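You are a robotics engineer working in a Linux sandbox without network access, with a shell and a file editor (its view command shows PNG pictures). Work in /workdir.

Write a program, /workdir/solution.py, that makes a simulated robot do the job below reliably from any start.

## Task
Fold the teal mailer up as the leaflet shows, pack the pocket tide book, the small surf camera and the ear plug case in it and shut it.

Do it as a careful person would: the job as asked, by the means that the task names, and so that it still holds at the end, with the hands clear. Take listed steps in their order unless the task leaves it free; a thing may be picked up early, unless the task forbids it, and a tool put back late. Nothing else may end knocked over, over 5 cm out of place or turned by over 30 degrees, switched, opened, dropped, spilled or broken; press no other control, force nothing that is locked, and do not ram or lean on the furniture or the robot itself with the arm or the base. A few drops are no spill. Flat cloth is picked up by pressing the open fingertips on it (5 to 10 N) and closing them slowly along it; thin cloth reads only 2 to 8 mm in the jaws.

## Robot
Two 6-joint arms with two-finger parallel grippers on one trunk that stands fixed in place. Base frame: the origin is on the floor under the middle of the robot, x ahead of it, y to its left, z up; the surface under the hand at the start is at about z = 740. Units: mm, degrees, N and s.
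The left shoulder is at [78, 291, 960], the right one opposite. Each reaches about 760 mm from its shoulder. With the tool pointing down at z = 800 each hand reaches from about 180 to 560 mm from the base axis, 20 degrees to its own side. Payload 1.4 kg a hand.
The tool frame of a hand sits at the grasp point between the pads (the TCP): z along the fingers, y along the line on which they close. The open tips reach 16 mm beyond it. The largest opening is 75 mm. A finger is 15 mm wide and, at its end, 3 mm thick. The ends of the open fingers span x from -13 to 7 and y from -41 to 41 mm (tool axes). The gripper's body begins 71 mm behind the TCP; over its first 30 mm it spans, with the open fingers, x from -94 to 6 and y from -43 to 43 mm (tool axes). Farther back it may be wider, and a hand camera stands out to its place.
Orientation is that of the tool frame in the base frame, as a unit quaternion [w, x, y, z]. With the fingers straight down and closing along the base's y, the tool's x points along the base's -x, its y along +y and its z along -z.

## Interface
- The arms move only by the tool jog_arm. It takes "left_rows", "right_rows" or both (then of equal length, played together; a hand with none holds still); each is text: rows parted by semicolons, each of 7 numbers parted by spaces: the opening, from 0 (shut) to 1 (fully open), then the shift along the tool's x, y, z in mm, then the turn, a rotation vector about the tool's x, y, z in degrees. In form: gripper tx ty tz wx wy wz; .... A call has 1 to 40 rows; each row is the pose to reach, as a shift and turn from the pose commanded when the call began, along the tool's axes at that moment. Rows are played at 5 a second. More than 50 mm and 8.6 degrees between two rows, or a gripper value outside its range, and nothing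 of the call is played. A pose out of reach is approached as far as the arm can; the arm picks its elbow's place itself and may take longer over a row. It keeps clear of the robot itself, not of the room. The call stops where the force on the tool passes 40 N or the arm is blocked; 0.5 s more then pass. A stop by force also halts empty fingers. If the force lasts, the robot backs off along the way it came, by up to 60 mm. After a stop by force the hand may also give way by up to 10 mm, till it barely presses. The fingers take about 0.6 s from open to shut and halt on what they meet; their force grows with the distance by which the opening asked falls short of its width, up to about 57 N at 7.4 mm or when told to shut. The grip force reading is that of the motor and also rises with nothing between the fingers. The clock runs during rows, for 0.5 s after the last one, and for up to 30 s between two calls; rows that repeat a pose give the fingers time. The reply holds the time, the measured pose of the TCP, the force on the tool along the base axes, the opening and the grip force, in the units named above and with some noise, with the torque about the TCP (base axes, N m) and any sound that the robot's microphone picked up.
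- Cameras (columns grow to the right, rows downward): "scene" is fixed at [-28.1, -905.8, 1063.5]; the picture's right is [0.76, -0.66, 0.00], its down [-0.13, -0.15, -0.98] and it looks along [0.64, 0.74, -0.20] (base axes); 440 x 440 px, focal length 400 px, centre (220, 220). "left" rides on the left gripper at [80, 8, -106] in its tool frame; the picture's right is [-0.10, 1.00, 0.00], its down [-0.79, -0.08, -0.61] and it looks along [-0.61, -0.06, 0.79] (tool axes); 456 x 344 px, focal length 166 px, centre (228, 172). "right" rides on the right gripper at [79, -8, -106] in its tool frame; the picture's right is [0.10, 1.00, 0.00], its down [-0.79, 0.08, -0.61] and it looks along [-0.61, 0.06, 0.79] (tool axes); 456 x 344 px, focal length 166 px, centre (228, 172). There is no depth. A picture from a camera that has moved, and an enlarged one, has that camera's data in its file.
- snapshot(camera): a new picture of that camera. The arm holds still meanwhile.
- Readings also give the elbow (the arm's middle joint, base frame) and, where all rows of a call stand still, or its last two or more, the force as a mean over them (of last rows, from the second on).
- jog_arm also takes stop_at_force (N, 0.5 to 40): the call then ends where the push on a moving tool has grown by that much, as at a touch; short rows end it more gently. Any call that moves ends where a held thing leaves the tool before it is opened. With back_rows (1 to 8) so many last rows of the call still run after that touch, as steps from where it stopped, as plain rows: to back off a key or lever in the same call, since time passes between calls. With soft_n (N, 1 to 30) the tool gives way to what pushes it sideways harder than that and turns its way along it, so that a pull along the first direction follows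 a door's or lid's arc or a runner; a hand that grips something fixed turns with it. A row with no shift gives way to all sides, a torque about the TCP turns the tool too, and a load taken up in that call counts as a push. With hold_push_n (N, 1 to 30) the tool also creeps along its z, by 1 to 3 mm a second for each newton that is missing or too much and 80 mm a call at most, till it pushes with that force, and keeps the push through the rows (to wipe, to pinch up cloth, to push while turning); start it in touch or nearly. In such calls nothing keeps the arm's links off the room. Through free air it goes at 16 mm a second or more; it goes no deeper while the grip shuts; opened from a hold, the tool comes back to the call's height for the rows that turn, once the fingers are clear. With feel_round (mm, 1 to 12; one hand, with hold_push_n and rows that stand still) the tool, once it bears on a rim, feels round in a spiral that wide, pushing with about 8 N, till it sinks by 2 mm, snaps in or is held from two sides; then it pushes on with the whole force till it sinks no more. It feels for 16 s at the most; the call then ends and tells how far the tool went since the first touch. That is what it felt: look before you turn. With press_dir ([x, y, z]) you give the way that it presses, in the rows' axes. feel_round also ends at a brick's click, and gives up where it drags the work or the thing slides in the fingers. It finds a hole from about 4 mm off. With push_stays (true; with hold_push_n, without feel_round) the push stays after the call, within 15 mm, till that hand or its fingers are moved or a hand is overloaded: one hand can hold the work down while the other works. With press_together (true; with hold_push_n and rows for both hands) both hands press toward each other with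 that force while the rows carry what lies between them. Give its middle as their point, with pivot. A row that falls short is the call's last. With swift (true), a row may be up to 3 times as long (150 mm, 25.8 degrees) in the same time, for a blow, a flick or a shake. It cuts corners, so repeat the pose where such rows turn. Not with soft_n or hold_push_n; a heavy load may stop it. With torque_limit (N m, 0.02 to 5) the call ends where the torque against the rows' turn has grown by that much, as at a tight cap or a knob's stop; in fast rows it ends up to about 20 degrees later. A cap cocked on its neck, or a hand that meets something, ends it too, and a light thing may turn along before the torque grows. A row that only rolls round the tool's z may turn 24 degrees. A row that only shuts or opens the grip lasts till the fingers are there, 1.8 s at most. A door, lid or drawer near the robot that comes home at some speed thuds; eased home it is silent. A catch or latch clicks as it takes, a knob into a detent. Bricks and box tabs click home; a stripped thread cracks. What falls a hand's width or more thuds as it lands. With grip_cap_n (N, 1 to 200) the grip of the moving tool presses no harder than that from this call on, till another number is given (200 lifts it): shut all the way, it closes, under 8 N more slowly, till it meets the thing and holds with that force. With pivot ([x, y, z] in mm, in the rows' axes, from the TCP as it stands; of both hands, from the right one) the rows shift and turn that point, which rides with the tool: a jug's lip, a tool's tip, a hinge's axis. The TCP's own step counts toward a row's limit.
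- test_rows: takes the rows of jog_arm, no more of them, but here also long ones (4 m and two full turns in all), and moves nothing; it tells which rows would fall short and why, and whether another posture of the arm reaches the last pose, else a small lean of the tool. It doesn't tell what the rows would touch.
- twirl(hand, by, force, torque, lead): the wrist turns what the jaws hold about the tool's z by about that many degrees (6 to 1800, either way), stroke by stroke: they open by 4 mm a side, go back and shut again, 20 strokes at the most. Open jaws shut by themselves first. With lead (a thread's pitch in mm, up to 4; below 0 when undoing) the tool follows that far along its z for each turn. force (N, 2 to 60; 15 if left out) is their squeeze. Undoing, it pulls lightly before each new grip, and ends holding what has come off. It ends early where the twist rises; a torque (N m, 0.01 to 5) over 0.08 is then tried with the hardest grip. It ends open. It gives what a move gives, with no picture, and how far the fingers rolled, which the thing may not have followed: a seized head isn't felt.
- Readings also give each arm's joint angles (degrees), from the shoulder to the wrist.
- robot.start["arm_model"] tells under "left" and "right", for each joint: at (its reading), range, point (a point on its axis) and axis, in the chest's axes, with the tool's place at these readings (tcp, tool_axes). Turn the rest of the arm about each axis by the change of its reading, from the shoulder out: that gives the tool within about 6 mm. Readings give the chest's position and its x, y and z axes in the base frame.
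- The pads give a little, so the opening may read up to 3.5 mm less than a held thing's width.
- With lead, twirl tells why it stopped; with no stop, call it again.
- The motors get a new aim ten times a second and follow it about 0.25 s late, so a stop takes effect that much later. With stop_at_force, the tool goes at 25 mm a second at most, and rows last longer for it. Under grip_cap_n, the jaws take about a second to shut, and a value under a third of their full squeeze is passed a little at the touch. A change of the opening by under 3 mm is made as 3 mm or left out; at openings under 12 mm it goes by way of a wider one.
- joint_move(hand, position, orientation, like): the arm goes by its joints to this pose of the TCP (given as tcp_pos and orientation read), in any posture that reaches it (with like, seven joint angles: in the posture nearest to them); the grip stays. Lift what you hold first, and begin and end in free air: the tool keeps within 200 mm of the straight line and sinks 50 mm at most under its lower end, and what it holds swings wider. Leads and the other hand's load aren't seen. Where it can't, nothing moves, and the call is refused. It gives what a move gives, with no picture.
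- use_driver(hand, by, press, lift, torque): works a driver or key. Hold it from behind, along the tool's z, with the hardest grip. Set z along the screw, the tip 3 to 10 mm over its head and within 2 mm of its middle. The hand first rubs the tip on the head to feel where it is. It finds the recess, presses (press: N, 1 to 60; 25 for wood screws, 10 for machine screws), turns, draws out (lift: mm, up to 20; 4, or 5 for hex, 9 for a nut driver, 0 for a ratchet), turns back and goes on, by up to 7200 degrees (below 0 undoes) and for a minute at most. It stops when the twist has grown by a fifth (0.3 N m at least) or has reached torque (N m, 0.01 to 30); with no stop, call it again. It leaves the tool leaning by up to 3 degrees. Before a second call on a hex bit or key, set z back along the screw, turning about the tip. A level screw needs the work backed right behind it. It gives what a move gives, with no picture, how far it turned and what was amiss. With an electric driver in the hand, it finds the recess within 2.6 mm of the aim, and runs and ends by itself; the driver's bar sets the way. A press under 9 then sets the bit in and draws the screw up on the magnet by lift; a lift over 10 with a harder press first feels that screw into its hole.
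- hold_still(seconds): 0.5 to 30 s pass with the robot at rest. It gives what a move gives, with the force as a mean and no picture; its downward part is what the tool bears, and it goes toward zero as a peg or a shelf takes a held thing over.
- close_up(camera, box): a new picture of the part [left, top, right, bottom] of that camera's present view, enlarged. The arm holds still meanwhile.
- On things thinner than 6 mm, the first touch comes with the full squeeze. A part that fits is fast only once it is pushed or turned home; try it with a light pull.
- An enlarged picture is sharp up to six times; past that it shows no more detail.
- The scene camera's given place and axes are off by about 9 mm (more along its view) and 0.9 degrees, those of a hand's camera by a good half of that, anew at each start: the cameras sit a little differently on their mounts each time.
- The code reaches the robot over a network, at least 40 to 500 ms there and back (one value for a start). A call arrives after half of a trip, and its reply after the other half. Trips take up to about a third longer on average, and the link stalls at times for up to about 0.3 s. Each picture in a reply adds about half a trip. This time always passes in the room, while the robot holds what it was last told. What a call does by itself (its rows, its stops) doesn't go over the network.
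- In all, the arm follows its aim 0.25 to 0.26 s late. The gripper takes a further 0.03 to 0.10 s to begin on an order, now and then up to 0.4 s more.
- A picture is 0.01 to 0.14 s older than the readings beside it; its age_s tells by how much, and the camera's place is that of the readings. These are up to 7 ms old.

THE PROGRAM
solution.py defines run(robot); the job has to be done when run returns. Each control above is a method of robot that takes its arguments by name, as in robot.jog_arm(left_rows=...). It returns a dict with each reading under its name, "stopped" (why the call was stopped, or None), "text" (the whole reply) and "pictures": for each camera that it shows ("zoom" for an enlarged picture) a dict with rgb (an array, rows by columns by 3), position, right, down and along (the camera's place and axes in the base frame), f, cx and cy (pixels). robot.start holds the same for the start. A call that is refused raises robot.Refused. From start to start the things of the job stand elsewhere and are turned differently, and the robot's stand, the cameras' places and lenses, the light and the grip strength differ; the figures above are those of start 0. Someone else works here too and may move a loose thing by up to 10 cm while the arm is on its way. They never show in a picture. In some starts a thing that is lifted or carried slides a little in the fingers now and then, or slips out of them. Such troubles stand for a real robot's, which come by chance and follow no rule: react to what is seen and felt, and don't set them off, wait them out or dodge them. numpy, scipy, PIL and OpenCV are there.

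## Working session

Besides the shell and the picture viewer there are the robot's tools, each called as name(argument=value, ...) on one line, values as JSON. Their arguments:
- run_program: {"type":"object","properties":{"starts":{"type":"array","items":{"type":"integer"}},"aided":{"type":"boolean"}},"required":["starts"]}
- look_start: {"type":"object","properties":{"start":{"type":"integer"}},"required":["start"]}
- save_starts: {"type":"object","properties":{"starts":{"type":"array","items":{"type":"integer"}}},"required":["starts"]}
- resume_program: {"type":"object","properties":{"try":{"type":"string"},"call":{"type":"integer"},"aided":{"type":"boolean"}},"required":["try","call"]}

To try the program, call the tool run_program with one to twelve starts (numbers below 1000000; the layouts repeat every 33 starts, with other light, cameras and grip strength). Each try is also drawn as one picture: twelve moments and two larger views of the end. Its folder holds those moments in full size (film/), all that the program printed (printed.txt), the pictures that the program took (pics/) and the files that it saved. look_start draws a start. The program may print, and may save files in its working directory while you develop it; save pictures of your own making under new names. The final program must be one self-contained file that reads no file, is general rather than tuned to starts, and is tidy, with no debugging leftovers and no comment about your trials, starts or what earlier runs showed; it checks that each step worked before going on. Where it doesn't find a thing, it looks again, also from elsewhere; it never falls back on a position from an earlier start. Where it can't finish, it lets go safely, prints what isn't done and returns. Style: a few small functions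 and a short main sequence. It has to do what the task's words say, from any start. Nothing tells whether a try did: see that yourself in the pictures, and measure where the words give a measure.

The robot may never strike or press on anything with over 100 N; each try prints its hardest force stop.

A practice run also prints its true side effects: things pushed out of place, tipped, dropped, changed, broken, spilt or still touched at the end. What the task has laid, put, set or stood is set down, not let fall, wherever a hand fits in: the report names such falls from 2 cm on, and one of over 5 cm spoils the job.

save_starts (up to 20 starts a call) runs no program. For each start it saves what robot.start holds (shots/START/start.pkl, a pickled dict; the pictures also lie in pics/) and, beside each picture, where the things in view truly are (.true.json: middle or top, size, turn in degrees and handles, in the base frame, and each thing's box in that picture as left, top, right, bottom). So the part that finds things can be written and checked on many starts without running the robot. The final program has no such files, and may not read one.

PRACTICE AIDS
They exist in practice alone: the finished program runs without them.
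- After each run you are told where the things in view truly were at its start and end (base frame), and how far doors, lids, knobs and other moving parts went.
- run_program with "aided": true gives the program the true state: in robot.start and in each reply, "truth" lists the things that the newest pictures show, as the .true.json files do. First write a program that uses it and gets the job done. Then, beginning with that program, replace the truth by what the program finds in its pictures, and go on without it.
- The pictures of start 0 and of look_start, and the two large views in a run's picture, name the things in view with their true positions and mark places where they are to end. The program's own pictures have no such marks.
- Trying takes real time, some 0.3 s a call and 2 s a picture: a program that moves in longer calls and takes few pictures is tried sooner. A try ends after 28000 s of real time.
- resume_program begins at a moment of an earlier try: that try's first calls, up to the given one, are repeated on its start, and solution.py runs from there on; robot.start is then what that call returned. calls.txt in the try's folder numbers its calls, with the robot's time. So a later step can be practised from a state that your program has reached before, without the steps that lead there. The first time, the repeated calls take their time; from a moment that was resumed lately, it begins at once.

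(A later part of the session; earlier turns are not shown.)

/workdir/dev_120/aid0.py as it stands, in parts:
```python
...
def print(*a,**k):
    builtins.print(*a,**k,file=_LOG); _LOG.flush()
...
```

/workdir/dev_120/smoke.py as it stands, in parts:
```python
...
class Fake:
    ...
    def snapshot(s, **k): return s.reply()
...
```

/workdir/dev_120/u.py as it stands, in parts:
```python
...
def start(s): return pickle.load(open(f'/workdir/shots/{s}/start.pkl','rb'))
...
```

```bash
cd /workdir/dev; cat slide.py; cat ../runs/126_start86/log.txt | head -120
```

```text
# ---------------------------------------------------------------- sliding the flat blank

# pairs of opposite inner corners, each with its way out, and the sense of turning that the pair drives best
NOTCHES = [((136, -56), (1, -1), (-136, 56), (-1, 1), 1), ((136, 56), (1, 1), (-136, -56), (-1, -1), -1),
           ((78, 218), (1, 0.4), (-136, -56), (-1, -1), -1), ((-78, 218), (-1, 0.4), (136, -56), (1, -1), 1)]


def upright(arm, point):
    """The most upright pose in which the fingers' ends reach a point, if possible with a well bent elbow, or None."""
    away = np.degrees(np.arctan2(point[1] - 300 * arm.side, point[0] - 60))
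    for elbow, pitch in [(55, pitch) for pitch in sorted(range(-20, 31, 2), key=abs)] + [(45, 32), (45, 36), (36, 40)]:
        T = pose(turn(0.7 * away * Z) @ slanted(arm.side, 0, pitch), point)
        if arm.reaches(T, elbow) and arm.reaches(raised(T, 45)):
            return T


def squeezing(arms, place, corners, edge, gap=5):
    """Both hands' poses in two opposite corners of the blank, if they can be there."""
    points = apply(on_table(*place), [(*(corner + gap * vec(*out)), 1.5) for corner, out in corners])
    poses = [upright(arm, point) for arm, point in zip(arms, points)]
    if poses[0] is None or poses[1] is None or min(T[0, 3] for T in poses) < edge + 15:
        return None
    apart = poses[0][:3, 3] - poses[1][:3, 3]
    return poses if apart[1] > 0.3 * abs(apart[0]) else None


def room(place):
    """How far the flat blank stays from the robot's axis."""
    return np.linalg.norm(apply(on_table(*place), RIM)[:, :2], axis=1).min()


def stroke(arms, start, goal, edge):
    """The pair of corners and the blank's places with which it gets nearest to the goal in one go."""
    best = (10, None, None)
    change = vec(goal[0] - start[0], goal[1] - start[1], wrap(goal[2] - start[2]))
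    for a, a_out, b, b_out, sense in NOTCHES:
        most = 180 if sense * change[2] > 0 else 50
        for corners in (((a, a_out), (b, b_out)), ((b, b_out), (a, a_out))):
            if squeezing(arms, start, corners, edge, 13) is None:
                continue
            places = [start]
            for part in (change * (1, 1, 0), np.clip(change[2], -most, most) * Z):
                count = int(np.linalg.norm(part * (1, 1, 2.5)) / 12) + 1
                for _ in range(count):
                    place = places[-1] + part / count
                    if squeezing(arms, place, corners, edge) is None or room(place) < min(room(start), 112):
                        break
                    places.append(place)
            gain = np.linalg.norm((places[-1] - start) * (1, 1, 2.5))
            if gain > best[0] + 10:
                best = (gain, corners, places)
    return best[1:]


def slide(arms, corners, places, edge):
    """Cage the blank between two fingertips in its corners and take it along."""
    for arm, T in zip(arms, squeezing(arms, places[0], corners, edge, 13)):
        touch(arm, T, -3 * Z, above=45)
    rows = {arm: [] for arm in arms}
    for index, place in enumerate(places):
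        poses = squeezing(arms, place, corners, edge)
        for arm, T, other in zip(arms, poses, poses[::-1]):
            heading = unit(T[:3, 3] - arm.aim[:3, 3] + 1e-3 * X) * (1, 1, 0)
            outward = max(heading @ unit(T[:3, 3] - (60, 300 * arm.side, TABLE)), 0)        # that way a finger digs in
            force = 2 * heading + unit(other[:3, 3] - T[:3, 3]) - 3 * (1 - outward) * Z
            rows[arm] += arm.plan([(T, 0, force)], 55 if index else 30)
        count = max(len(part) for part in rows.values())
        rows = {arm: part + part[-1:] * (count - len(part)) for arm, part in rows.items()}
    play(rows, rest=2)
    away = squeezing(arms, places[-1], corners, edge - 20, 13) or poses
    play({arm: arm.plan([raised(T, 3)], 40) + arm.plan([raised(T, 45)], 100) for arm, T in zip(arms, away)})


sight [ -1.2   2.9 -10.8] [-0.  -0.4  0.   0.4]
sight [-2.   1.6  0. ] [-0.1  1.1  0.1 -1.2]
calibration 16 [ 1.8 -1.9  1.6 -1.3  0.4 -2.6 -0.4  0.4 -0.8 -0.5  0.5 -0.1  0.4 -0.1  0.   3.1  1.1 -4.3] [-2.8  0.3  0.3  6.5 -1.1  0.3  0.4 -0.4 -0.   0.1 -0.1 -0.1  0.1  0.1 -0.   2.3  1.5 -1.7] [1.5 1.6 2.4 0.3 0.3 0.2]
calibration 18 [ 2.1 -1.7  1.3 -1.5  0.  -2.2 -0.4  1.6 -0.  -0.2  0.5 -0.1  0.3 -0.   0.   3.   1.3 -4.5] [-2.9  0.5  0.   6.8 -1.2  0.2  0.4 -1.6  0.5  0.  -0.1 -0.1  0.1  0.  -0.   2.8  0.4 -1.5] [0.7 1.2 1.3 0.3 0.2 0.2]
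  spot book 0.65
  spot case 0.93
  spot camera 0.78
edge 212 wood [226.8 165.3 104.9] spots [-28.8  -2.7] [-5.2 -1.2] [-7.3  9. ]
OK finding the mailer t88
.stage 1 88.3
.t100 r[ 268.3 -379.6  974.3] e[-1.7  0.4 -0.7] F[ 1. -0.  1.] w75 M(437 218 -124 t0)
.t103 l[356.8 456.6 836.2] e[-3.3 -3.9  2.2] F[-2. -1.  1.] w75
  located book [  0.9 387.7 465.9  19.5]
.t106 l[388.  466.4 836. ] e[1.2 1.  2. ] F[-3. -0. -0.] w75
  located book [  0.7 387.2 463.9  19.3]
  err [-2.6  0.1] 0
.t108 l[387.9 464.4 820.4] e[1.6 0.8 6.4] F[-0.  0.  1.] w75
.t109 l[384.2 462.4 767.9] e[-2.1 -1.1 -0.1] F[-0. -0.  2.] w75
.t111 l[383.7 462.1 747.1] e[-2.6 -1.5  3.1] F[-1. -0.  4.] w75
.t112 l[383.2 461.8 749.1] e[-3.1 -1.8 -0. ] F[ 1.  1. -2.] w75
.t115 l[383.4 462.  749.1] e[-2.9 -1.5 -0. ] F[ 0.  1. -0.] w51
.t116 l[386.4 463.8 758.1] e[ 0.1  0.3 -1.9] F[-3. -1. -1.] w51
.t118 l[342.1 560.3 771.5] e[-1.9  0.3 -2.5] F[-2. -3. -0.] w51
.t119 l[340.8 558.8 749.9] e[-3.2 -1.2  0.9] F[-0.  0.  4.] w51
.t120 l[340.7 558.9 749.7] e[-3.3 -1.1  5.7] F[-0. -1.  5.] w51
.t122 l[340.4 558.6 750.4] e[-3.6 -1.4  6.4] F[-2. -0.  1.] w75
.t124 l[343.6 561.  812.8] e[-0.4  1.  -1.2] F[-1. -1. -2.] w75
.t126 l[273.9 382.6 973.9] e[ 3.9  2.6 -1.1] F[1. 2. 0.] w75
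OK setting the book aside t126
.stage 2 125.9
.t129 l[291.5 370.5 836. ] e[ 0.4 -0.2  2. ] F[0. 0. 0.] w75
  located case [  1.1 294.  371.6  -0.9]
  err [-3.2 -0.6] 40
.t131 l[294.  370.8 817.7] e[ 0.9 -0.5  3.7] F[ 0. -0.  1.] w75
.t132 l[291.  370.5 766.7] e[-2.1 -0.8 -1.3] F[-0.  0.  1.] w75
.t134 l[290.  369.9 745.7] e[-3.  -1.4  1.7] F[1. 0. 6.] w75
.t135 l[290.7 370.2 748.4] e[-2.3 -1.1  0.7] F[ 1.  1. -1.] w75
.t138 l[290.5 370.1 749.3] e[-2.5 -1.2  1.6] F[1. 1. 0.] w44
.t139 l[294.6 371.2 760.6] e[ 1.6 -0.1  0.6] F[ 0. -0. -3.] w44
.t142 l[445.5 560.5 774.1] e[1.5 0.5 0.1] F[-5. -3.  0.] w44
.t143 l[443.3 559.4 752.6] e[-0.7 -0.6  3.6] F[4. 1. 4.] w44
.t144 l[442.8 559.7 752.2] e[-1.2 -0.3  8.2] F[0. 0. 5.] w44
.t146 l[442.1 555.4 749.2] e[-1.9 -4.6  5.2] F[-1. -1.  6.] w75
.t147 l[444.1 557.6 812.7] e[ 0.1 -2.4 -1.3] F[-2. -1. -3.] w75
.t150 l[273.8 383.8 974.5] e[ 3.8  3.8 -0.5] F[1. 2. 1.] w75
OK setting the case aside t150
.stage 3 149.6
.t153 r[280.7 -61.2 837.6] e[-1.6  0.5  3.6] F[-2. -2.  0.] w75
  located camera [  0.6 289.3 -72.2 102.8]
  err [-1.  -2.2] 1
.t155 r[288.6 -70.5 817.9] e[0.3 1.9 3.9] F[0. 0. 1.] w75
.t156 r[286.4 -71.4 766.4] e[-2.   1.  -1.6] F[-0.  1.  4.] w75
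.t159 r[285.5 -72.3 744.3] e[-2.8  0.1  0.3] F[1. 1. 4.] w75
.t160 r[285.7 -72.4 745.2] e[-2.6  0.1 -1.1] F[2. 2. 0.] w75
.t162 r[285.9 -73.2 744.9] e[-2.4 -0.7 -1.5] F[ 3.  2. -0.] w57
.t163 r[286.8 -73.4 756.6] e[-1.6 -0.9 -3.4] F[-1. -1. -2.] w57
.t166 r[ 343.2 -341.6  770.6] e[-0.8 -1.6 -3.4] F[-2.  0. -0.] w57
.t167 r[ 341.  -341.9  745.9] e[-3.  -1.9 -3.1] F[-0.  1.  0.] w57
.t168 r[ 341.1 -341.9  744. ] e[-2.9 -1.9 -0. ] F[-1.  0.  4.] w57
.t170 r[ 341.1 -335.5  745.2] e[-2.9  4.5  1.2] F[-1.  3.  6.] w75
.t171 r[ 344.  -339.5  813.3] e[-0.   0.5 -0.7] F[-0.  0. -2.] w75
.t174 r[ 270.9 -380.5  975.8] e[ 0.9 -0.5  0.8] F[1. 1. 0.] w75
OK setting the camera aside t174
.stage 4 173.5
.t176 l[ 376.9  245.  1008.8] e[-1.3  1.8  0.8] F[-2.  1. -2.] w75
.t179 l[273.3 380.  974.7] e[ 3.3 -0.  -0.3] F[2. 1. 1.] w75
.t182 r[ 374.9  169.9 1013.9] e[-3.3  0.6  5.9] F[-2. -2. -2.] w75
.t185 r[ 271.9 -381.5  974.3] e[ 1.9 -1.5 -0.7] F[ 3. -0.  2.] w75
 see (433 206 -127) err(4 -1 -0)
stroke [ 437.   205.3 -127.3] [405. 135.   0.]
.t189 l[578.  280.4 787.4] e[-4.2 -1.6  0.9] F[-3.  0.  0.] w75
.t190 l[580.5 280.  751.1] e[-1.7 -2.  -0.4] F[ 1. -0.  1.] w0
.t192 l[578.9 280.8 746.8] e[-3.2 -1.2  5.3] F[-4.  0.  8.] w0
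  touch left -3.0 5.5
.t195 r[290.5 131.1 792.2] e[-1.4  2.6  5.7] F[-2. -4.  1.] w75
.t197 r[288.8 129.6 752.6] e[-3.   1.1  1.1] F[0. 0. 2.] w0
.t199 r[287.2 128.5 746.5] e[-4.6 -0.1  5. ] F[1. 3. 8.] w0
  touch right -3.0 5.9
.t208 l[453.3 282.  746.3] e[189.3  86.    4.8] F[ 7. -1.  3.] w0 r[392.4 -24.7 744.1] e[-153.6  -98.7    2.6] F[-6. -6.  3.] w0 M(436 141 -75 t0)
.t215 l[305.8 210.3 747.3] e[41.8 14.3  5.8] F[ 3.  9. 10.] w0 r[545.4  88.8 749.9] e[-0.6 14.8  8.4] F[ 4.  3. -0.] w0 M(431 111 -21 t0)
.t217 l[258.5 205.7 787.5] e[2.5 1.7 1. ] F[ 0.  0. -2.] w0 r[551.9  65.1 778.7] e[-2.1 -0.9 -7.8] F[-1. -0. -2.] w0 M(429 105 -18 t0)
.t220 r[ 268.9 -380.6  976.7] e[-1.1 -0.6  1.7] F[ 4. -1.  3.] w0
.t222 l[ 351.9  173.3 1005.2] e[ 1.9  1.3 -2.8] F[-1.  0. -1.] w0
.t225 l[275.3 382.3 974.4] e[ 5.3  2.3 -0.6] F[2. 1. 0.] w0
.t228 r[ 347.7  100.9 1014.5] e[-2.3  2.9  6.5] F[-2. -2. -2.] w0
.t231 r[ 269.3 -380.6  974. ] e[-0.7 -0.6 -1. ] F[ 3. -1.  1.] w0
 see (420 94 -21) err(3 -1 -0)
stroke [423.   93.  -20.9] [400.  80.   0.]
.t235 l[310.2 208.7 790.6] e[ 1.7 -2.   4.1] F[0. 0. 1.] w0
.t236 l[303.7 210.8 749. ] e[-4.8  0.1 -2.5] F[-2.  1.  3.] w0
.t238 l[303.1 211.5 745.4] e[-5.4  0.8  3.9] F[-3.  1. 11.] w0
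  touch left -3.0 5.3
.t241 r[537.  -21.8 788.7] e[-0.5  2.9  2.2] F[-6. -4. -0.] w0
.t242 r[534.5 -21.7 750.8] e[-2.9  3.  -0.7] F[-0. -1.  2.] w0
.t244 r[532.2 -23.5 742.1] e[-5.3  1.2  0.6] F[-1. -1.  6.] w0
  touch right -3.0 0.3
.t248 l[280.6 161.3 749.6] e[21.6 20.3  8.1] F[3. 7. 9.] w0 r[542.7  32.8 749.3] e[ 1.7 13.8  7.8] F[7. 4. 0.] w0 M(424 86 -9 t0)
.t250 l[254.  150.7 785.7] e[ 3.   1.7 -0.8] F[ 1.  1. -2.] w0 r[546.5  11.2 782.8] e[-2.5  0.2 -3.7] F[-3. -2. -2.] w0 M(418 81 -6 t0)
.t253 r[ 268.9 -380.2  975.9] e[-1.1 -0.2  0.9] F[ 4. -0.  2.] w0
.t256 l[ 344.3  113.7 1006. ] e[-0.7 -3.3 -2. ] F[-1.  0. -1.] w0
.t258 l[274.3 382.9 974.1] e[ 4.3  2.9 -0.9] F[2. 0. 2.] w0
.t262 r[ 344.1   47.6 1013.2] e[-0.9  4.6  5.2] F[-2. -2. -2.] w0
.t264 r[ 268.  -381.2  974.4] e[-2.  -1.2 -0.6] F[ 2. -1.  1.] w0
 see (407 70 -9) err(3 0 0)
stroke [410.8  70.4  -8.8] [400.  80.   0.]
.t268 l[276.4 158.7 790.1] e[ 2.3 -2.7  3.6] F[-1. -0.  1.] w0
.t269 l[270.1 160.7 750.1] e[-4.  -0.7 -1.4] F[-0.  1.  2.] w0
.t271 l[271.4 160.8 748.5] e[-2.7 -0.6  7. ] F[ 1. -0. 12.] w0
  touch left -3.0 7.8
.t274 r[546.1 -18.3 785.3] e[-1.4  2.3 -1.2] F[-7. -4. -2.] w0
.t276 r[544.7 -18.9 750. ] e[-2.8  1.7 -1.5] F[-3. -2.  1.] w0
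.t278 r[542.3 -19.6 741.9] e[-5.2  1.   0.4] F[1. 1. 6.] w0
  touch right -3.0 -0.0
.t281 l[269.7 157.4 749.6] e[10.7 16.4  8.1] F[1. 7. 9.] w0 r[543.   31.1 748.9] e[ 2.  12.1  7.4] F[ 4.  3. -0.] w0 M(422 88 -3 t0)
.t282 l[253.5 150.8 787.4] e[2.5 1.8 0.9] F[-0. -0. -2.] w0 r[549.2   9.8 782.9] e[ 0.2 -1.2 -3.6] F[ 0.  0. -1.] w0
.t285 r[ 267.3 -380.2  974.8] e[-2.7 -0.2 -0.2] F[ 3. -1.  2.] w0
.t288 l[ 345.2  112.7 1006. ] e[ 0.2 -4.3 -2. ] F[-1. -0. -1.] w0
.t291 l[275.8 383.1 974.8] e[ 5.8  3.1 -0.2] F[ 3. -0.  0.] w0
.t294 r[ 344.6   48.  1013.6] e[-0.4  5.   5.6] F[-1. -1.  0.] w0
.t297 r[ 268.4 -380.8  974.7] e[-1.6 -0.8 -0.3] F[3. 0. 2.] w0
```

```bash
cd /workdir/dev; cat core.py
```

```text
import copy
import re

import numpy as np
import cv2
from scipy.optimize import least_squares
from scipy.spatial.transform import Rotation

TABLE = 740.0
X, Y, Z = np.eye(3)
FLIP = np.diag([-1.0, 1.0, -1.0])
TIP = np.array([2.0, 0.0, 16.0])                      # middle of the fingers' ends, tool frame
LOW = np.array([-148, -88, 2, -88, 2, -118.0])
HIGH = np.array([173, 118, 175, 88, 178, 118.0])
STIFFNESS = np.array([80, 80, 80, 10, 10, 10.0])      # N m / rad
FRICTION = np.array([0.27, 0.95, 0.55, 0.45, 0.6, 0.45])  # degrees by which a moving joint trails
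HULL = np.array([(0, 0, 0)] + [(x, y, z) for x in (-96, 4) for y in (-43, 43) for z in (-87, -180)]
                + [(100, y, z) for y in (-25, 25) for z in (-105, -150)])  # corners of the hand and its camera


class Trouble(Exception):
    """A step did not work."""


# ---------------------------------------------------------------- geometry

def vec(*values):
    return np.array(values, float)


def unit(v):
    return v / np.linalg.norm(v)


def turn(rotvec):
    """Rotation matrix of a rotation vector in degrees."""
    return cv2.Rodrigues(np.radians(np.asarray(rotvec, float)))[0]


def turn_of(R):
    return np.degrees(Rotation.from_matrix(R).as_rotvec())


def pose(R=np.eye(3), p=(0, 0, 0)):
    T = np.eye(4)
    T[:3, :3], T[:3, 3] = R, p
    return T


def small(x):
    """Pose of a shift and a rotation vector."""
    return pose(turn(x[3:6]), x[:3])


def inv(T):
    return pose(T[:3, :3].T, -T[:3, :3].T @ T[:3, 3])


def apply(T, points):
    return np.asarray(points, float) @ T[:3, :3].T + T[:3, 3]


def wrap(degrees):
    return (degrees + 180) % 360 - 180


def on_table(x, y, yaw):
    return pose(turn(yaw * Z), (x, y, TABLE))


def forward(side, q):
    """Pose of the fingers' ends, and the joints' points and axes."""
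    R, p = np.eye(3), vec(60, 300 * side, 960)
    points, axes = [], []
    for axis, angle, link in zip((-side * Z, Y, Y, Y, side * X, side * Z), q - vec(0, 0, 90, 90, 90, 0),
                                 ((20, 0, 0), (0, 0, 264), (245, 0, 60), (0, 0, -74), (0, 0, 0), (-44, 0, -166.3))):
        points.append(p)
        axes.append(R @ axis)
        R = R @ turn(axis * angle)
        p = p + R @ link
    return pose(R @ FLIP, p + R @ FLIP @ TIP), np.array(points), np.array(axes)


def inverse(side, T):
    """Joint angles for a pose of the fingers' ends; NaN where it is too far."""
    w = apply(T, -TIP - (44, 0, 166.3)) - (60, 300 * side, 960)
    swing = np.arctan2(w[1], w[0])
    pitch, tilt, roll = Rotation.from_matrix(turn(-np.degrees(swing) * Z) @ T[:3, :3] @ FLIP).as_euler("YXZ")
    r, z = np.hypot(w[0], w[1]) - 20 + 74 * np.sin(pitch), w[2] + 74 * np.cos(pitch)
    span, upper, fore = np.hypot(r, z), 264, np.hypot(245, 60)
    if not 100 < span < upper + fore:
        return np.full(6, np.nan)
    shoulder = np.arctan2(r, z) - np.arccos((upper ** 2 + span ** 2 - fore ** 2) / (2 * upper * span))
    elbow = np.pi - np.arccos((upper ** 2 + fore ** 2 - span ** 2) / (2 * upper * fore)) + np.arctan2(60, 245)
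    return np.degrees([-side * swing, shoulder, elbow, pitch - shoulder - elbow + np.pi,
                       side * tilt + np.pi / 2, side * roll])


def between(A, B, share):
    R = A[:3, :3] @ turn(share * turn_of(A[:3, :3].T @ B[:3, :3]))
    return pose(R, A[:3, 3] + share * (B[:3, 3] - A[:3, 3]))


# ---------------------------------------------------------------- arms

class Arm:
    """One arm, moved in true coordinates: its calibration, friction and give are allowed for."""

    def __init__(self, robot, name):
        self.robot, self.name, self.side = robot, name, 1 if name == "left" else -1
        self.errors = np.zeros(18)          # joint offsets, base shift and turn, camera turn, hand shift
        self.stated = self.lens = None      # the camera's pose in the frame of the fingers' ends, as told and as found
        self.clicks = 0                     # how many were heard so far
        self.read(robot.start)
        self.sent = self.sensed
        self.aim, self.opening = self.at, self.width
        self.force, self.drag = np.zeros(3), np.zeros(6)
        self.taken_at = None                # where the thing in the jaws was picked up
        self.bearing = np.zeros(3)          # where on the hand the force acts

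    def read(self, reply):
        w, x, y, z = reply[self.name + "_orientation"]
        self.sensed = pose(Rotation.from_quat([x, y, z, w]).as_matrix(), reply[self.name + "_tcp_pos"]) @ pose(p=TIP)
        self.q = inverse(self.side, self.sensed)
        self.width = reply[self.name + "_grip_width"]
        self.clicks += "".join(re.findall("heard:.*", reply.get("text", ""))).count("click")

    def true_pose(self, q, errors):
        return self.mount(errors) @ forward(self.side, q + errors[:6])[0] @ pose(p=errors[15:])

    def mount(self, errors):
        foot = pose(p=(60, 300 * self.side, 900))
        return foot @ small(errors[6:12]) @ inv(foot)

    @property
    def at(self):
        return self.true_pose(self.q, self.errors)

    def camera(self, q):
        return self.true_pose(q, self.errors) @ pose(turn(self.errors[12:15])) @ self.lens

    def joints(self, T):
        return inverse(self.side, inv(self.mount(self.errors)) @ T @ pose(p=-self.errors[15:])) - self.errors[:6]

    def reaches(self, T, elbow=32):
        """Whether the joints allow the pose, with the hand clear of the robot's body."""
        q, hull = self.joints(T), apply(T, HULL)
        on_body = (hull[:, 0] < 185) & (hull[:, 2] < 860) & (np.abs(hull[:, 1]) < 470)
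        return bool(np.all((q > LOW + 5) & (q < HIGH - 5)) and q[2] > elbow and not on_body.any())

    def within(self, T):
        """The pose, tilted about the fingers' ends as far as the arm needs to get there."""
        across = unit(np.cross(Z, T[:3, 3] - (60, 300 * self.side, 0)))
        for angle in sorted(range(-40, 41, 2), key=abs):
            for axis in (T[:3, 1], across):
                tilted = pose(turn(angle * axis) @ T[:3, :3], T[:3, 3])
                if self.reaches(tilted):
                    return tilted
        raise Trouble(f"the {self.name} hand cannot reach {T[:3, 3].round()}")

    def command(self, T, force, before):
        """The pose to command so that the fingers' ends come to T and push with this force."""
        q = self.joints(T)
        if np.isnan(q).any():
            raise Trouble(f"the {self.name} hand cannot reach {T[:3, 3].round()}")
        self.drag = np.clip(self.drag + np.nan_to_num(q - self.joints(before)) / 0.25, -1, 1)
        tool, points, axes = forward(self.side, q)
        torque = np.cross(axes, apply(tool, self.bearing) - points) @ force / 1000
        return forward(self.side, q + np.degrees(torque / STIFFNESS) + FRICTION * self.drag)[0]

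    def plan(self, way, speed):
        """Commanded poses and openings, row by row, along way points (pose, opening, force)."""
        rows = []
        for point in way:
            T, opening, force = (tuple(point) + (None, None))[:3] if isinstance(point, tuple) else (point, None, None)
            opening = self.opening if opening is None else opening
            force = np.zeros(3) if force is None else np.asarray(force, float)
            T, A, F, before = self.within(T), self.aim, self.force, self.aim
            travel = np.linalg.norm(T[:3, 3] - A[:3, 3] + (force - F) * (2, 2, 1.2))
            twist = np.linalg.norm(turn_of(A[:3, :3].T @ T[:3, :3]))
            strain = twist + 1.4 * np.linalg.norm(force - F)
            count = int(np.ceil(max(travel / (speed / 5), twist / (speed / 12), strain / 5, 1)))
            for k in range(1, count + 1):
                step = between(A, T, k / count)
                rows.append((self.command(step, F + (force - F) * k / count, before), opening))
                before = step
            self.aim, self.opening, self.force = T, opening, force
        return rows

    def text(self, rows):
        """Rows in the form that jog_arm takes."""
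        back = inv(self.sent @ pose(p=-TIP))
        steps = [(back @ T @ pose(p=-TIP), opening) for T, opening in rows]
        return "; ".join(" ".join(f"{v:.3f}" for v in (min(opening / 75, 1), *T[:3, 3], *turn_of(T[:3, :3])))
                         for T, opening in steps)

    def move(self, *way, speed=120, rest=1, **options):
        """Go along way points, each a pose or (pose, opening, force), and rest there for so many rows."""
        return play({self: self.plan(way, speed)}, rest, **options)

    def follow(self, *way, speed=60, limit=3, pushes=1):
        """Push along way points (pose, opening, force) one by one, adding the force that the hand's lag calls for."""
        extra = np.zeros(3)
        for T, opening, force in way:
            for _ in range(pushes):
                self.move((T, opening, force + extra), speed=speed)
                _, points, axes = forward(self.side, self.q)
                levers, lag = np.cross(axes, self.sensed[:3, 3] - points), (self.aim - self.at)[:3, 3]
                extra = extra + 0.6 * np.linalg.solve(levers.T / STIFFNESS @ levers / 1000, lag)
                extra *= limit / max(np.linalg.norm(extra), limit)
                if lag @ unit(force) < 6:
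                    break

    def jump(self, T, settle=1.2):
        """Go by the joints, through free air; this also puts the commanded pose beyond doubt."""
        self.force, self.drag = np.zeros(3), np.zeros(6)
        T = self.within(T)
        q = self.joints(T)
        sent = forward(self.side, q)[0]
        x, y, z, w = Rotation.from_matrix(sent[:3, :3]).as_quat()
        for _ in range(3):
            stop = self.robot.joint_move(hand=self.name, position=apply(sent, -TIP).tolist(), orientation=[w, x, y, z],
                                         like=np.insert(q, 2, 0).tolist())["stopped"]
            self.sent, self.aim = sent, T
            self.wait(settle)
            if not stop:
                return
            self.give_up_aim()
            if q[2] > 60 or self.at[2, 3] < TABLE + 70:     # else it was the friction of a stretched arm, read as a force
                break
        raise Trouble(stop)

    def wait(self, seconds):
        reply = self.robot.hold_still(seconds=seconds)
        self.read(reply)
        watch(reply, [self])

    def relax(self):
        """Stop pushing: command the pose that the hand has."""
        self.aim, self.force, self.bearing = self.at, np.zeros(3), np.zeros(3)
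        play({self: [(between(self.sent, self.sensed, k / 5), self.opening) for k in range(1, 6)]}, 0)

    def give_up_aim(self):
        """After a stop, the robot's commanded pose is the measured one."""
        self.sent, self.aim, self.force = self.sensed, self.at, np.zeros(3)


def play(plans, rest=1, may_stop=False, **options):
    """Play the planned rows of one or both arms together; a stop is trouble unless it is allowed for."""
    count = max(len(rows) for rows in plans.values()) + rest
    plans = {arm: rows + rows[-1:] * (count - len(rows)) for arm, rows in plans.items()}
    first = next(iter(plans))
    both = (first, first.other)
    for _ in range(20):
        reply = first.robot.jog_arm(**{arm.name + "_rows": arm.text(rows[:40]) for arm, rows in plans.items()}, **options)
        for arm in both:
            arm.read(reply)
        stop = reply["stopped"] or ""
        short = max(map(float, sum(re.findall(r"short by ([\d.]+) mm and ([\d.]+)", reply["text"]), ("0",))))
        if "left the tool" in stop and first.taken_at is None:      # the card sprang out of the jaws: go on from there
            done = min(int(re.search(r"row (\d+)", stop)[1]), len(plans[first])) - 1
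            left = len(plans[first]) - done
            for arm in both:
                rows = plans[arm][done:] if arm in plans else [(arm.sent, arm.opening)] * left
                arm.sent = arm.sensed
                plans[arm] = [(between(arm.sent, rows[0][0], share), rows[0][1]) for share in (0.25, 0.5, 0.75)] + rows
        elif stop or short > 5:
            for arm in both if stop else plans:
                arm.give_up_aim()
            if may_stop:
                watch(reply, list(plans))
                return reply
            raise Trouble(stop or "a hand fell short of its way") from watch(reply, list(plans))
        else:
            for arm, rows in plans.items():
                arm.sent, plans[arm] = rows[:40][-1][0], rows[40:]
        watch(reply, list(plans))
        if not plans[first]:
            return reply
    raise Trouble("a move was stopped again and again")


def both_arms(robot):
    left, right = Arm(robot, "left"), Arm(robot, "right")
    left.other, right.other = right, left
    return left, right
```

```bash
cd /workdir/dev; cat fold.py; ls ../runs/125_start56; cat ../runs/125_start56/printed.txt; head -5 ../runs/125_start56/calls.txt; cat rs.sh mk.sh
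```

```text
# ---------------------------------------------------------------- folding

class Station:
    """A frame under the middle of the mailer's floor, with its axes about those of the robot."""

    def __init__(self, mailer):
        self.frame = mailer.frame @ pose(turn(-90 * round(mailer["yaw"] / 90) * Z))

    def hand(self, arm, at, lean=0, pitch=0, roll=0, yaw=0):
        return self.frame @ pose(turn(yaw * Z) @ slanted(arm.side, lean, pitch, roll), at)

    def way(self, direction):
        return self.frame[:3, :3] @ direction

    def shifted(self, by):
        other = copy.copy(self)
        other.frame = self.frame @ pose(p=by)
        return other


def raised(T, height):
    return pose(p=height * Z) @ T


def ray(side, angle):
    """The direction of a flap that lay out to this side and is folded up by the angle."""
    return vec(0, side * np.cos(np.radians(angle)), np.sin(np.radians(angle)))


def press(arm, T, force, opening=0):
    """Come down on the board or the table, gently, and push on it."""
    arm.move((raised(T, 10), opening), rest=0)
    play({arm: arm.plan([(T, opening, -2 * Z)], 18) + arm.plan([(T, opening, force * Z), (T, opening, force)], 40)})
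    note('  touch', arm.name, force[2], '%.1f' % (apply(arm.at, [(x, y * (opening / 2 + 2), 0) for x in (-5, 4.5) for y in (1, -1)])[:, 2].min() - TABLE))


def touch(arm, T, force, opening=0, above=60):
    """Go above a place and press on it."""
    arm.jump(raised(T, above))
    press(arm, T, force, opening)


def lift(arm, height=70):
    arm.move(raised(arm.aim, 10), raised(arm.aim, height), speed=100, rest=0)


def get_under(arm, station, x, edge, opening=30):
    """Push the outer finger against a flat flap's edge, and twist its corner in under it."""
    arm.bearing, push = vec(0, arm.side * opening / 2, 0), station.way(-7.5 * arm.side * Y)

    def pad(y, z, lean=12, pitch=-4, yaw=-6):
        return station.hand(arm, (x, arm.side * y, z), lean, pitch, 0, arm.side * yaw) @ pose(p=-arm.bearing)

    touch(arm, pad(edge + 9, 1), -5 * Z, opening, 40)
    felt = apply(arm.at, arm.bearing)[2] - TABLE
    arm.move((pad(edge, felt - 4), opening, push - 3 * Z), speed=30)
    arm.move(*[(pad(edge, felt - 2, *slant), opening, push + 2 * Z) for slant in ((), (22, 27, 0), (45, 28, 15))], speed=55)
    arm.move((pad(edge - 15, felt + 6, 48, 10, 5), opening, Z), speed=60)


def sweep(arm, station, x, crease, path, opening=0, lean=50, speed=80):
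    """Take the outer finger's end along (angle, radius, force) about a crease."""
    arm.bearing = vec(0, arm.side * opening / 2, 0)
    hinge = vec(x, arm.side * crease, BOARD / 2)
    arm.move(*[(station.hand(arm, hinge + radius * ray(arm.side, angle), lean) @ pose(p=-arm.bearing),
                opening, station.way(force * ray(arm.side, angle + 90))) for angle, radius, force in path], speed=speed)


def backed(T, distance):
    return T @ pose(p=-distance * Z)


def hold_floor(arm, station, force=14):
    """Press on the floor between the standing walls."""
    T = station.hand(arm, (-10, arm.side * 12, 4), 16, 25)
    arm.jump(station.hand(arm, (-70, arm.side * 190, 150), 22, 25))
    arm.move((raised(T, 100), 0), (raised(T, 40), 0), speed=160, rest=0)
    press(arm, T, -force * Z)


def break_front(arm, holder, station):
    """Hold the front wall down and lift the rest of the blank, so that the wall then stands off the table."""
    touch(holder, station.hand(holder, (0, -72, 4), 58), vec(0, 1, -15))
    get_under(arm, station, 0, 279)
    sweep(arm, station, 0, -54, [(a, 313, 1) for a in range(8, 57, 4)], 30, speed=100)
    arm.wait(2)
    sweep(arm, station, 0, -54, [(a, 313, 0) for a in (48, 40, 32, 24)], 30, speed=100)
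    lift(holder)
    sweep(arm, station, 0, -54, [(16, 313, 0), (8, 315, 0), (4, 322, 0), (4, 360, 0)], 30)
    lift(arm)
    park(holder)


def fold_back(arm, holder, station, angle):
    """Raise the lid and with it the back wall, and bend that far enough past square that it stays up."""
    touch(holder, station.hand(holder, (0, -25, 4), 58), vec(0, 1, -15))
    if angle < 12:
        get_under(arm, station, 0, 279)
        sweep(arm, station, 0, 54, [(a, 205, 1.5) for a in range(10, 51, 5)], 30)
        sweep(arm, station, 0, 54, [(35, 207, 0), (20, 210, 0), (12, 250, 0)], 30)
    else:
        arm.jump(station.hand(arm, (0, 310, 90), 50))
    sweep(arm, station, 0, 54, [(12, 250, 0), (12, 250, 0), (10, 200, 0)])
    sweep(arm, station, 0, 54, [(a, 200, 1.5) for a in range(20, 81, 10)] + [(80, 150, 2), (80, 100, 3), (85, 55, 4)]
          + [(a, 52, 5) for a in range(95, 166, 10)])
    arm.wait(10)
    sweep(arm, station, 0, 54, [(a, 52, 0) for a in (150, 120, 90, 60)] + [(45, 150, 0)])
    lift(holder)
    park(arm)


def fold_front(arm, holder, station, depth):
    """Raise the front wall in the same way, while the other hand reaches over the lid to hold the floor."""
    over = [station.hand(holder, (-110, 170, 255), 0, 25), station.hand(holder, (-110, -10, 255), 0, 25),
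            station.hand(holder, (-90, -10, 120), 0, 22), station.hand(holder, (-45, 9, 64), 0, 22)]
    holder.jump(over[0])
    holder.move((over[1], 0), *over[2:], speed=160)
    press(holder, station.hand(holder, (-45, 15, 4), 3, 22), vec(0, -2.5, -13))
    arm.jump(station.hand(arm, (30, -170, 70), 50))
    sweep(arm, station, 30, 54, [(6, 100, 0), (5, 80, 0)])
    sweep(arm, station, 30, 54, [(7, 60, 0), (12, 52, 1)], speed=30)
    sweep(arm, station, 30, 54, [(a, 50, 4) for a in range(20, 101, 10)])
    sweep(arm, station, 30, 54, [(a, a / 5 + 30, 5) for a in (110, 120, 130, 140)], 0, 60, 35)
    down = station.way(vec(0, 2, -6))
    arm.move((arm.aim, 0, down))        # from here on the push itself holds the mailer down
    holder.move(raised(holder.aim, 10), *over[:1:-1], speed=80)
    arm.move((pose(p=station.way(vec(0, 7, -depth))) @ arm.aim, 0, down), speed=20)
    arm.wait(10)
    sweep(arm, station, 30, 54, [(a, 56, 0) for a in (140, 120, 90, 60)] + [(45, 120, 0)], 0, 60)
    park(arm)
    holder.move(*over[1::-1], speed=160)


def set_mailer(arm, mailer, goal):
    """Take the front wall between the jaws, set it upright and bring the mailer to the goal."""
    held = pose(turn((90 - 90 * arm.side) * Z) @ slanted(arm.side, 0, 10), (-25 * arm.side, -55, 38))
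    grip = mailer.frame @ held
    arm.jump(raised(grip, 215) @ pose(turn(-12 * Y)))
    arm.move((raised(grip, 60), 50), speed=160, rest=0)
    arm.move((grip, 50), speed=80)
    arm.move((grip, 0), rest=3)
    arm.move(*[between(mailer.frame, goal, share) @ held for share in np.linspace(0, 1, 10)], rest=3)
    arm.move((arm.at, 30), rest=2)
    arm.move(raised(arm.aim, 70), pose(slanted(arm.side, 20, 20), apply(goal, (-150 * arm.side, -90, 170))), rest=0)


def fold_ear(arm, station, end, peak):
    """Push an ear of the front (end -1) or back (end 1) wall in, far enough past square that it stays."""
    def at(angle, force):
        c, s = np.cos(np.radians(angle)), np.sin(np.radians(angle))
        along, push = vec(-end * s, arm.side * c, 0), vec(-end * c, -arm.side * s, 0)
        late = np.clip((angle - 95) / 60, 0, 1)
        slant = (60 - 10 * late, 10, 0, 45 * late * arm.side) if end > 0 else (60, np.clip(angle / 6, 0, 14))
        root = vec(end * 54, arm.side * 87.4, np.interp(angle, (0, 90, 150), (21, 30, 24)))
        radius = np.interp(angle, (0, 80, 120), (29, 32 - 2.5 * end, 35))
        return station.hand(arm, root + radius * along - 5 * push, *slant), 0, station.way(force * push)

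    arm.bearing = np.zeros(3)
    start = station.hand(arm, (96 if end > 0 else -86, arm.side * 118, 24), 60, 14 if end > 0 else 0)
    arm.jump(raised(backed(start, 70), 30))
    arm.move((backed(start, 50), 0), start, rest=0)
    arm.move(*[at(angle, 1.5) for angle in range(-10, 91, 20)], speed=55)
    if np.linalg.norm((arm.at - arm.aim)[:3, 3]) < 11:      # else the finger is caught, and would overturn the wall
        arm.move(*[at(angle, 2) for angle in np.linspace(100, peak, 6)], speed=80)
        arm.wait(8)
        arm.move(at(140, 0), at(115, 0), speed=110, rest=0)
    arm.move(at(90, 0), at(65, 0), backed(at(65, 0)[0], 60), speed=110, rest=0)


def release_floor(arm, station):
    lift(arm, 100)
    arm.move(station.hand(arm, (-70, arm.side * 190, 150), 22, 25), speed=200, rest=0)


def erect(arm, station, end, low=False):
    """Push the front (end -1) or back (end 1) wall upright from outside; low, the hand passes under the lid's wing."""
    def at(x):
        if low:
            return station.hand(arm, (x, arm.side * 78, 32), 69, (x - 58) * 0.43)
        return station.hand(arm, (end * x, arm.side * 76, 45), 63, 18 * (end < 0))

    start = at(92 + 4 * end)
    arm.jump(raised(backed(start, 90), 20))
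    arm.move((backed(start, 70), 0), start, rest=0)
    arm.move((at(56), 0, station.way((2 if low else 1.5) * -end * X)), speed=50, rest=15)
    arm.move(start, backed(start, 90), rest=0)


def raise_side(arm, station):
    """Fold an outer side wall up against the ears."""
    get_under(arm, station, 0, 222.5)
    sweep(arm, station, 0, 90.7, [(a, 118, 1.5) for a in range(15, 91, 5)], 30, 54)
    sweep(arm, station, 0, 90.7, [(a, 120, 0) for a in (70, 50, 35)] + [(25, 130, 0), (20, 175, 0)], 30, 54, 120)


def roll_wall(arm, station):
    """Push a raised side wall upright and fold its inner half over till it points into the box."""
    side = arm.side

    def pushing(centre, radius, angle, force, lean, pitch=25, opening=0, x=-8):
        at = vec(x, side * centre[0], centre[1]) + radius * ray(side, angle)
        T = station.hand(arm, at, lean, pitch) @ pose(p=side * opening / 2 * Y)
        return T, opening, station.way(force * ray(side, angle + 90))

    arm.bearing = np.zeros(3)
    arm.jump(pushing((90.7, 1.4), 190, 25, 0, 50, 10)[0])
    arm.move(pushing((90.7, 1.4), 170, 18, 0, 50, 8), pushing((90.7, 1.4), 110, 20, 0, 50, 8), rest=0)
    arm.move(*[pushing((90.7, 1.4), 110, a, 1.5, 50, min(a / 2.5, 25)) for a in range(30, 91, 10)], speed=80)
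    arm.bearing = vec(0, side * 15, 0)
    arm.move(*[pushing((90.7, 64.5), 46, a, 2.5, 50 - (a - 90) / 3, 25 + (a - 90) / 3, min(a - 80, 66), -8 + 0.6 * (a - 90))
               for a in range(100, 151, 10)], speed=60)
    arm.move(*[pushing((88, 66), 44, a, 3, 22, 45, 66, 28) for a in range(160, 181, 10)], speed=60)


def lock_wall(arm, station):
    """Close the jaws round a side wall, and press on its top with the palm till the tabs click into the floor."""
    def jaws(inner, opening, z, force, lean=0):
        T = station.hand(arm, (30, arm.side * inner, z), lean, 45) @ pose(p=arm.side * opening / 2 * Y)
        return T, opening, -force * Z

    arm.move(jaws(44, 62, 60, 3, 10), jaws(45, 54, 52, 3), speed=40)
    arm.move(jaws(47, 50, 40, 3), jaws(54, 42, 32, 3), speed=30)
    arm.move(jaws(63, 32, 28, 2), jaws(72, 21, 26, 1), speed=20)
    arm.bearing, clicks = vec(4, 0, -80), arm.clicks
    arm.move(jaws(87.4, 0, 23, 0), speed=20, rest=5, grip_cap_n=200)
    station = station.shifted(0.7 * station.way(Y) @ (arm.at - arm.aim)[:3, 3] * Y)
    for tries in range(5):
        arm.move(jaws(75, 18, 24, 1), speed=20, rest=3, grip_cap_n=200)
        if tries > 1 and arm.side < 0:      # an ear is in the way where its wall leans out
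            for end in (1, -1) if tries % 2 else (-1, 1):
                erect(arm.other, station.shifted(8 * X), end)
        arm.move(jaws(87.4, 0, 22, 0), speed=20, rest=5, grip_cap_n=200)
        if not 5 < arm.width < 15:
            raise Trouble("the wall is not between the jaws")
        arm.move(jaws(87.4, 0, 22, 0), rest=2, grip_cap_n=7)
        arm.move(jaws(87.4, 0, 15, 8), jaws(87.4, 0, 14, 23), speed=18, rest=4, may_stop=True)
        arm.move(jaws(87.4, 0, 16, 2), speed=40)
        if arm.clicks >= clicks + (2 if tries < 2 else 1):
            arm.move((arm.at, 30), rest=3, grip_cap_n=200)
            arm.bearing = np.zeros(3)
            lift(arm, 80)
            return True
calls.txt
film
film.png
pics
printed.txt
solution.py
Trouble: stopped in row 6 (left hand): the force on the tool passed its limit at 40 N (the readings are from after the stop); the commanded pose is now the measured one
Step not achieved at attempt 1: raising the right outer wall
Trouble: the case was not between the jaws
Step not achieved at attempt 1: packing the case
The mailer is folded, packed and shut.
1 1.0 s joint_move
2 2.2 s hold_still
3 3.9 s joint_move
4 5.0 s hold_still
5 6.0 s joint_move
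#!/bin/sh
# rs.sh RUN -> stage numbers with their call numbers
d=$(ls -d /workdir/runs/$(printf %03d $1)_* | head -1); [ -n "$2" ] && d=$(ls -d /workdir/runs/$(printf %03d $1)_start$2)
python3 - $d <<'P'
import sys,re
d=sys.argv[1]; calls=[(int(l.split()[0]),float(l.split()[1])) for l in open(d+'/calls.txt') if l[0].isdigit()]
out=[]
for l in open(d+'/log.txt'):
    if l.startswith('.stage'):
        k,t=l.split()[1:]; out.append('%s:%d'%(k,min(calls,key=lambda c:abs(c[1]-float(t)))[0]))
print(d.split('/')[-1],*out)
P
#!/bin/sh
# mk.sh "python statements that set CONFIG" [extra file]
cd /workdir/dev; cat core.py model.py vis.py survey.py aid.py fold.py slide.py items.py lid.py main.py $2 > ../solution.py; printf '%s\nrun = guarded(run)\n' "CONFIG.update($1)" >> ../solution.py; python3 -m py_compile ../solution.py
```

```bash
cd /workdir/dev; python3 - <<'P'
for s in (56,58,57):
    L=[l.split() for l in open(f'../runs/125_start{s}/calls.txt') if l[0].isdigit()]
    out=[];prev=0
    for l in L:
        t=float(l[1]); k={'joint_move':'J','hold_still':'h','jog_arm':'m','snapshot':'S','close_up':'C'}.get(l[3],l[3])
        if 640<t<960: out.append(f"{l[0]}{k}{t-prev:.0f}" + (f"@{t:.0f}" if k=='S' else ''))
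        prev=t
    print(s,' '.join(out));print()
P
cat ../runs/125_start58/printed.txt; ls ../runs/125_start56/film ../runs/125_start58/film; ls ../runs/125_start56/pics | head -80
```

```text
56 373J1 374h2 375m2 376m3 377m3 378h9 379m2 380m2 381J1 382h2 383m2 384m5 385m2 386J1 387h2 388m2 389m4 390m2 391J2 392h1 393m2 394m2 395J1 396h2 397C0 398J2 399h1 400m2 401C0 402m2 403J1 404h1 405J2 406h2 407C0 408J2 409h1 410m2 411C0 412m2 413J1 414h1 415J11 416h2 417m2 418m1 419m3 420J2 421h2 422m1 423m2 424m2 425m4 426m2 427m5 428m3 429J2 430h1 431m2 432m2 433J1 434h1 435J1 436h2 437C0 438J1 439h1 440J2 441h2 442C0 443J2 444h1 445J4 446h2 447m2 448m1 449m3 450J2 451h2 452m1 453m2 454m2 455m2 456m2 457m1 458m2 459m2 460J1 461h1 462m2 463m1 464m1 465m2 466m2 467J1 468h1 469m2 470J1 471h1 472m2 473J1 474h1 475J1 476h2 477C0 478J1 479h1 480J2 481h2 482C0 483J2 484h1 485J4 486h2 487m2 488m1 489m3 490J2 491h2 492m1 493m2 494m2 495m4 496m2 497m5 498m3 499J1 500h1 501m2 502m2 503J1 504h2 505C0 506J2 507h1 508J2 509h2 510C0 511J2 512h1 513J3 514h2 515m2 516m1 517m3 518J1 519h2 520m2 521m4 522m3 523m2 524m2 525m2 526m2 527m2 528m1 529m2 530m2 531m2 532m1 533m4 534m2 535m1 536m2 537J2 538h1 539J2 540h2 541C0 542J2 543h1 544J2 545h2 546C0

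58 377m3 378h9 379m2 380m2 381J1 382h2 383m2 384m5 385m2 386J1 387h2 388m2 389m4 390m2 391J2 392h1 393m2 394m2 395J1 396h2 397C0 398J2 399h1 400m2 401C0 402m2 403J1 404h1 405J2 406h2 407C0 408J2 409h1 410m2 411C0 412m2 413J1 414h1 415J12 416h2 417m2 418m1 419m3 420J1 421h2 422m1 423m2 424m2 425m4 426m2 427m5 428m3 429J2 430h1 431m2 432m2 433J1 434h1 435J1 436h2 437C0 438J1 439h1 440J2 441h2 442C0 443J2 444h1 445J3 446h2 447m2 448m1 449m3 450J2 451h2 452m2 453m2 454m2 455m2 456m2 457m1 458m2 459m2 460J1 461h1 462m2 463m1 464m1 465m2 466m2 467J1 468h1 469m2 470J1 471h1 472m2 473J1 474h1 475J1 476h2 477C0 478J2 479h1 480J2 481h2 482C0 483J2 484h1 485J4 486h2 487m2 488m1 489m3 490J2 491h2 492m1 493m2 494m2 495m4 496m2 497m5 498m3 499J1 500h1 501m2 502m2 503J1 504h2 505C0 506J1 507h1 508J2 509h2 510C0 511J2 512h1 513J3 514h2 515m2 516m1 517m3 518J1 519h2 520m2 521m4 522m3 523m2 524m2 525m2 526m2 527m2 528m1 529m2 530m2 531m2 532m1 533m4 534m2 535m2 536m2 537J2 538h1 539J1 540h2 541C0 542J1 543h1 544J2 545h2 546C0 547J2 548h1 549J6 550h2 551m2 552m1

57 322m2 323m3 324J1 325h2 326m2 327m5 328m3 329J2 330h2 331m2 332m5 333m2 334J2 335h2 336m3 337m2 338J2 339h1 340J2 341h2 342C0 343J2 344h1 345m3 346C0 347m2 348J2 349h2 350J2 351h2 352C0 353J2 354h1 355m3 356C0 357m2 358J2 359h1 360J11 361h2 362m3 363m1 364m3 365J2 366h2 367m2 368m3 369m2 370h9 371m1 372m2 373J2 374h2 375m2 376m3 377m3 378h9 379m2 380m2 381J1 382h2 383m2 384m5 385m3 386J2 387h2 388m2 389m5 390m2 391J2 392h1 393m3 394m2 395J2 396h2 397C0 398J2 399h2 400m3 401C0 402m2 403J2 404h1 405J2 406h2 407C0 408J2 409h2 410m3 411C0 412m2 413J2 414h1 415J12 416h2 417m3 418m1 419m3 420J2 421h2 422m1 423m2 424m2 425m5 426m3 427m5 428m3 429J2 430h2 431m3 432m2 433J2 434h1 435J2 436h2 437C0 438J2 439h2 440J2 441h2 442C0 443J2 444h2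 445J4 446h2 447m3 448m1 449m3 450J2 451h2 452m1 453m2 454m2 455m4 456m3 457m5

Trouble: stopped in row 6 (left hand): the force on the tool passed its limit at 40 N (the readings are from after the stop); the commanded pose is now the measured one
Step not achieved at attempt 1: raising the right outer wall
Step not achieved at attempt 1: folding the lid's right wing
The mailer is folded, packed and shut.
../runs/125_start56/film:
00_0s.png
01_47s.png
02_90s.png
03_153s.png
04_241s.png
05_384s.png
06_538s.png
07_699s.png
08_867s.png
09_1074s.png
10_1326s.png
11_1559s.png

../runs/125_start58/film:
00_0s.png
01_50s.png
02_86s.png
03_151s.png
04_240s.png
05_380s.png
06_531s.png
07_737s.png
08_909s.png
09_1121s.png
10_1312s.png
11_1590s.png
000_left.json
000_left.png
000_right.json
000_right.png
000_scene.json
000_scene.png
008_left.json
008_left.png
011_left.json
011_left.png
016_left.json
016_left.png
020_right.json
020_right.png
023_right.json
023_right.png
028_right.json
028_right.png
033_zoom.json
033_zoom.png
034_left.json
034_left.png
037_zoom.json
037_zoom.png
038_left.json
038_left.png
042_zoom.json
042_zoom.png
043_left.json
043_left.png
047_zoom.json
047_zoom.png
048_left.json
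048_left.png
051_zoom.json
051_zoom.png
052_left.json
052_left.png
056_zoom.json
056_zoom.png
057_left.json
057_left.png
060_zoom.json
060_zoom.png
061_left.json
061_left.png
065_zoom.json
065_zoom.png
066_left.json
066_left.png
070_zoom.json
070_zoom.png
071_left.json
071_left.png
078_zoom.json
078_zoom.png
079_right.json
079_right.png
083_zoom.json
083_zoom.png
084_right.json
084_right.png
087_zoom.json
087_zoom.png
088_right.json
088_right.png
092_zoom.json
092_zoom.png
093_right.json
093_right.png
097_zoom.json
097_zoom.png
098_right.json
098_right.png
101_zoom.json
101_zoom.png
102_right.json
102_right.png
106_zoom.json
106_zoom.png
```

```bash
cd /workdir; cat > solution.py <<'P'
def run(robot):
    print(robot.start["text"])
    robot.snapshot(camera="scene")
    robot.snapshot(camera="left")
    robot.snapshot(camera="right")
P
```

```text
(no output)
```

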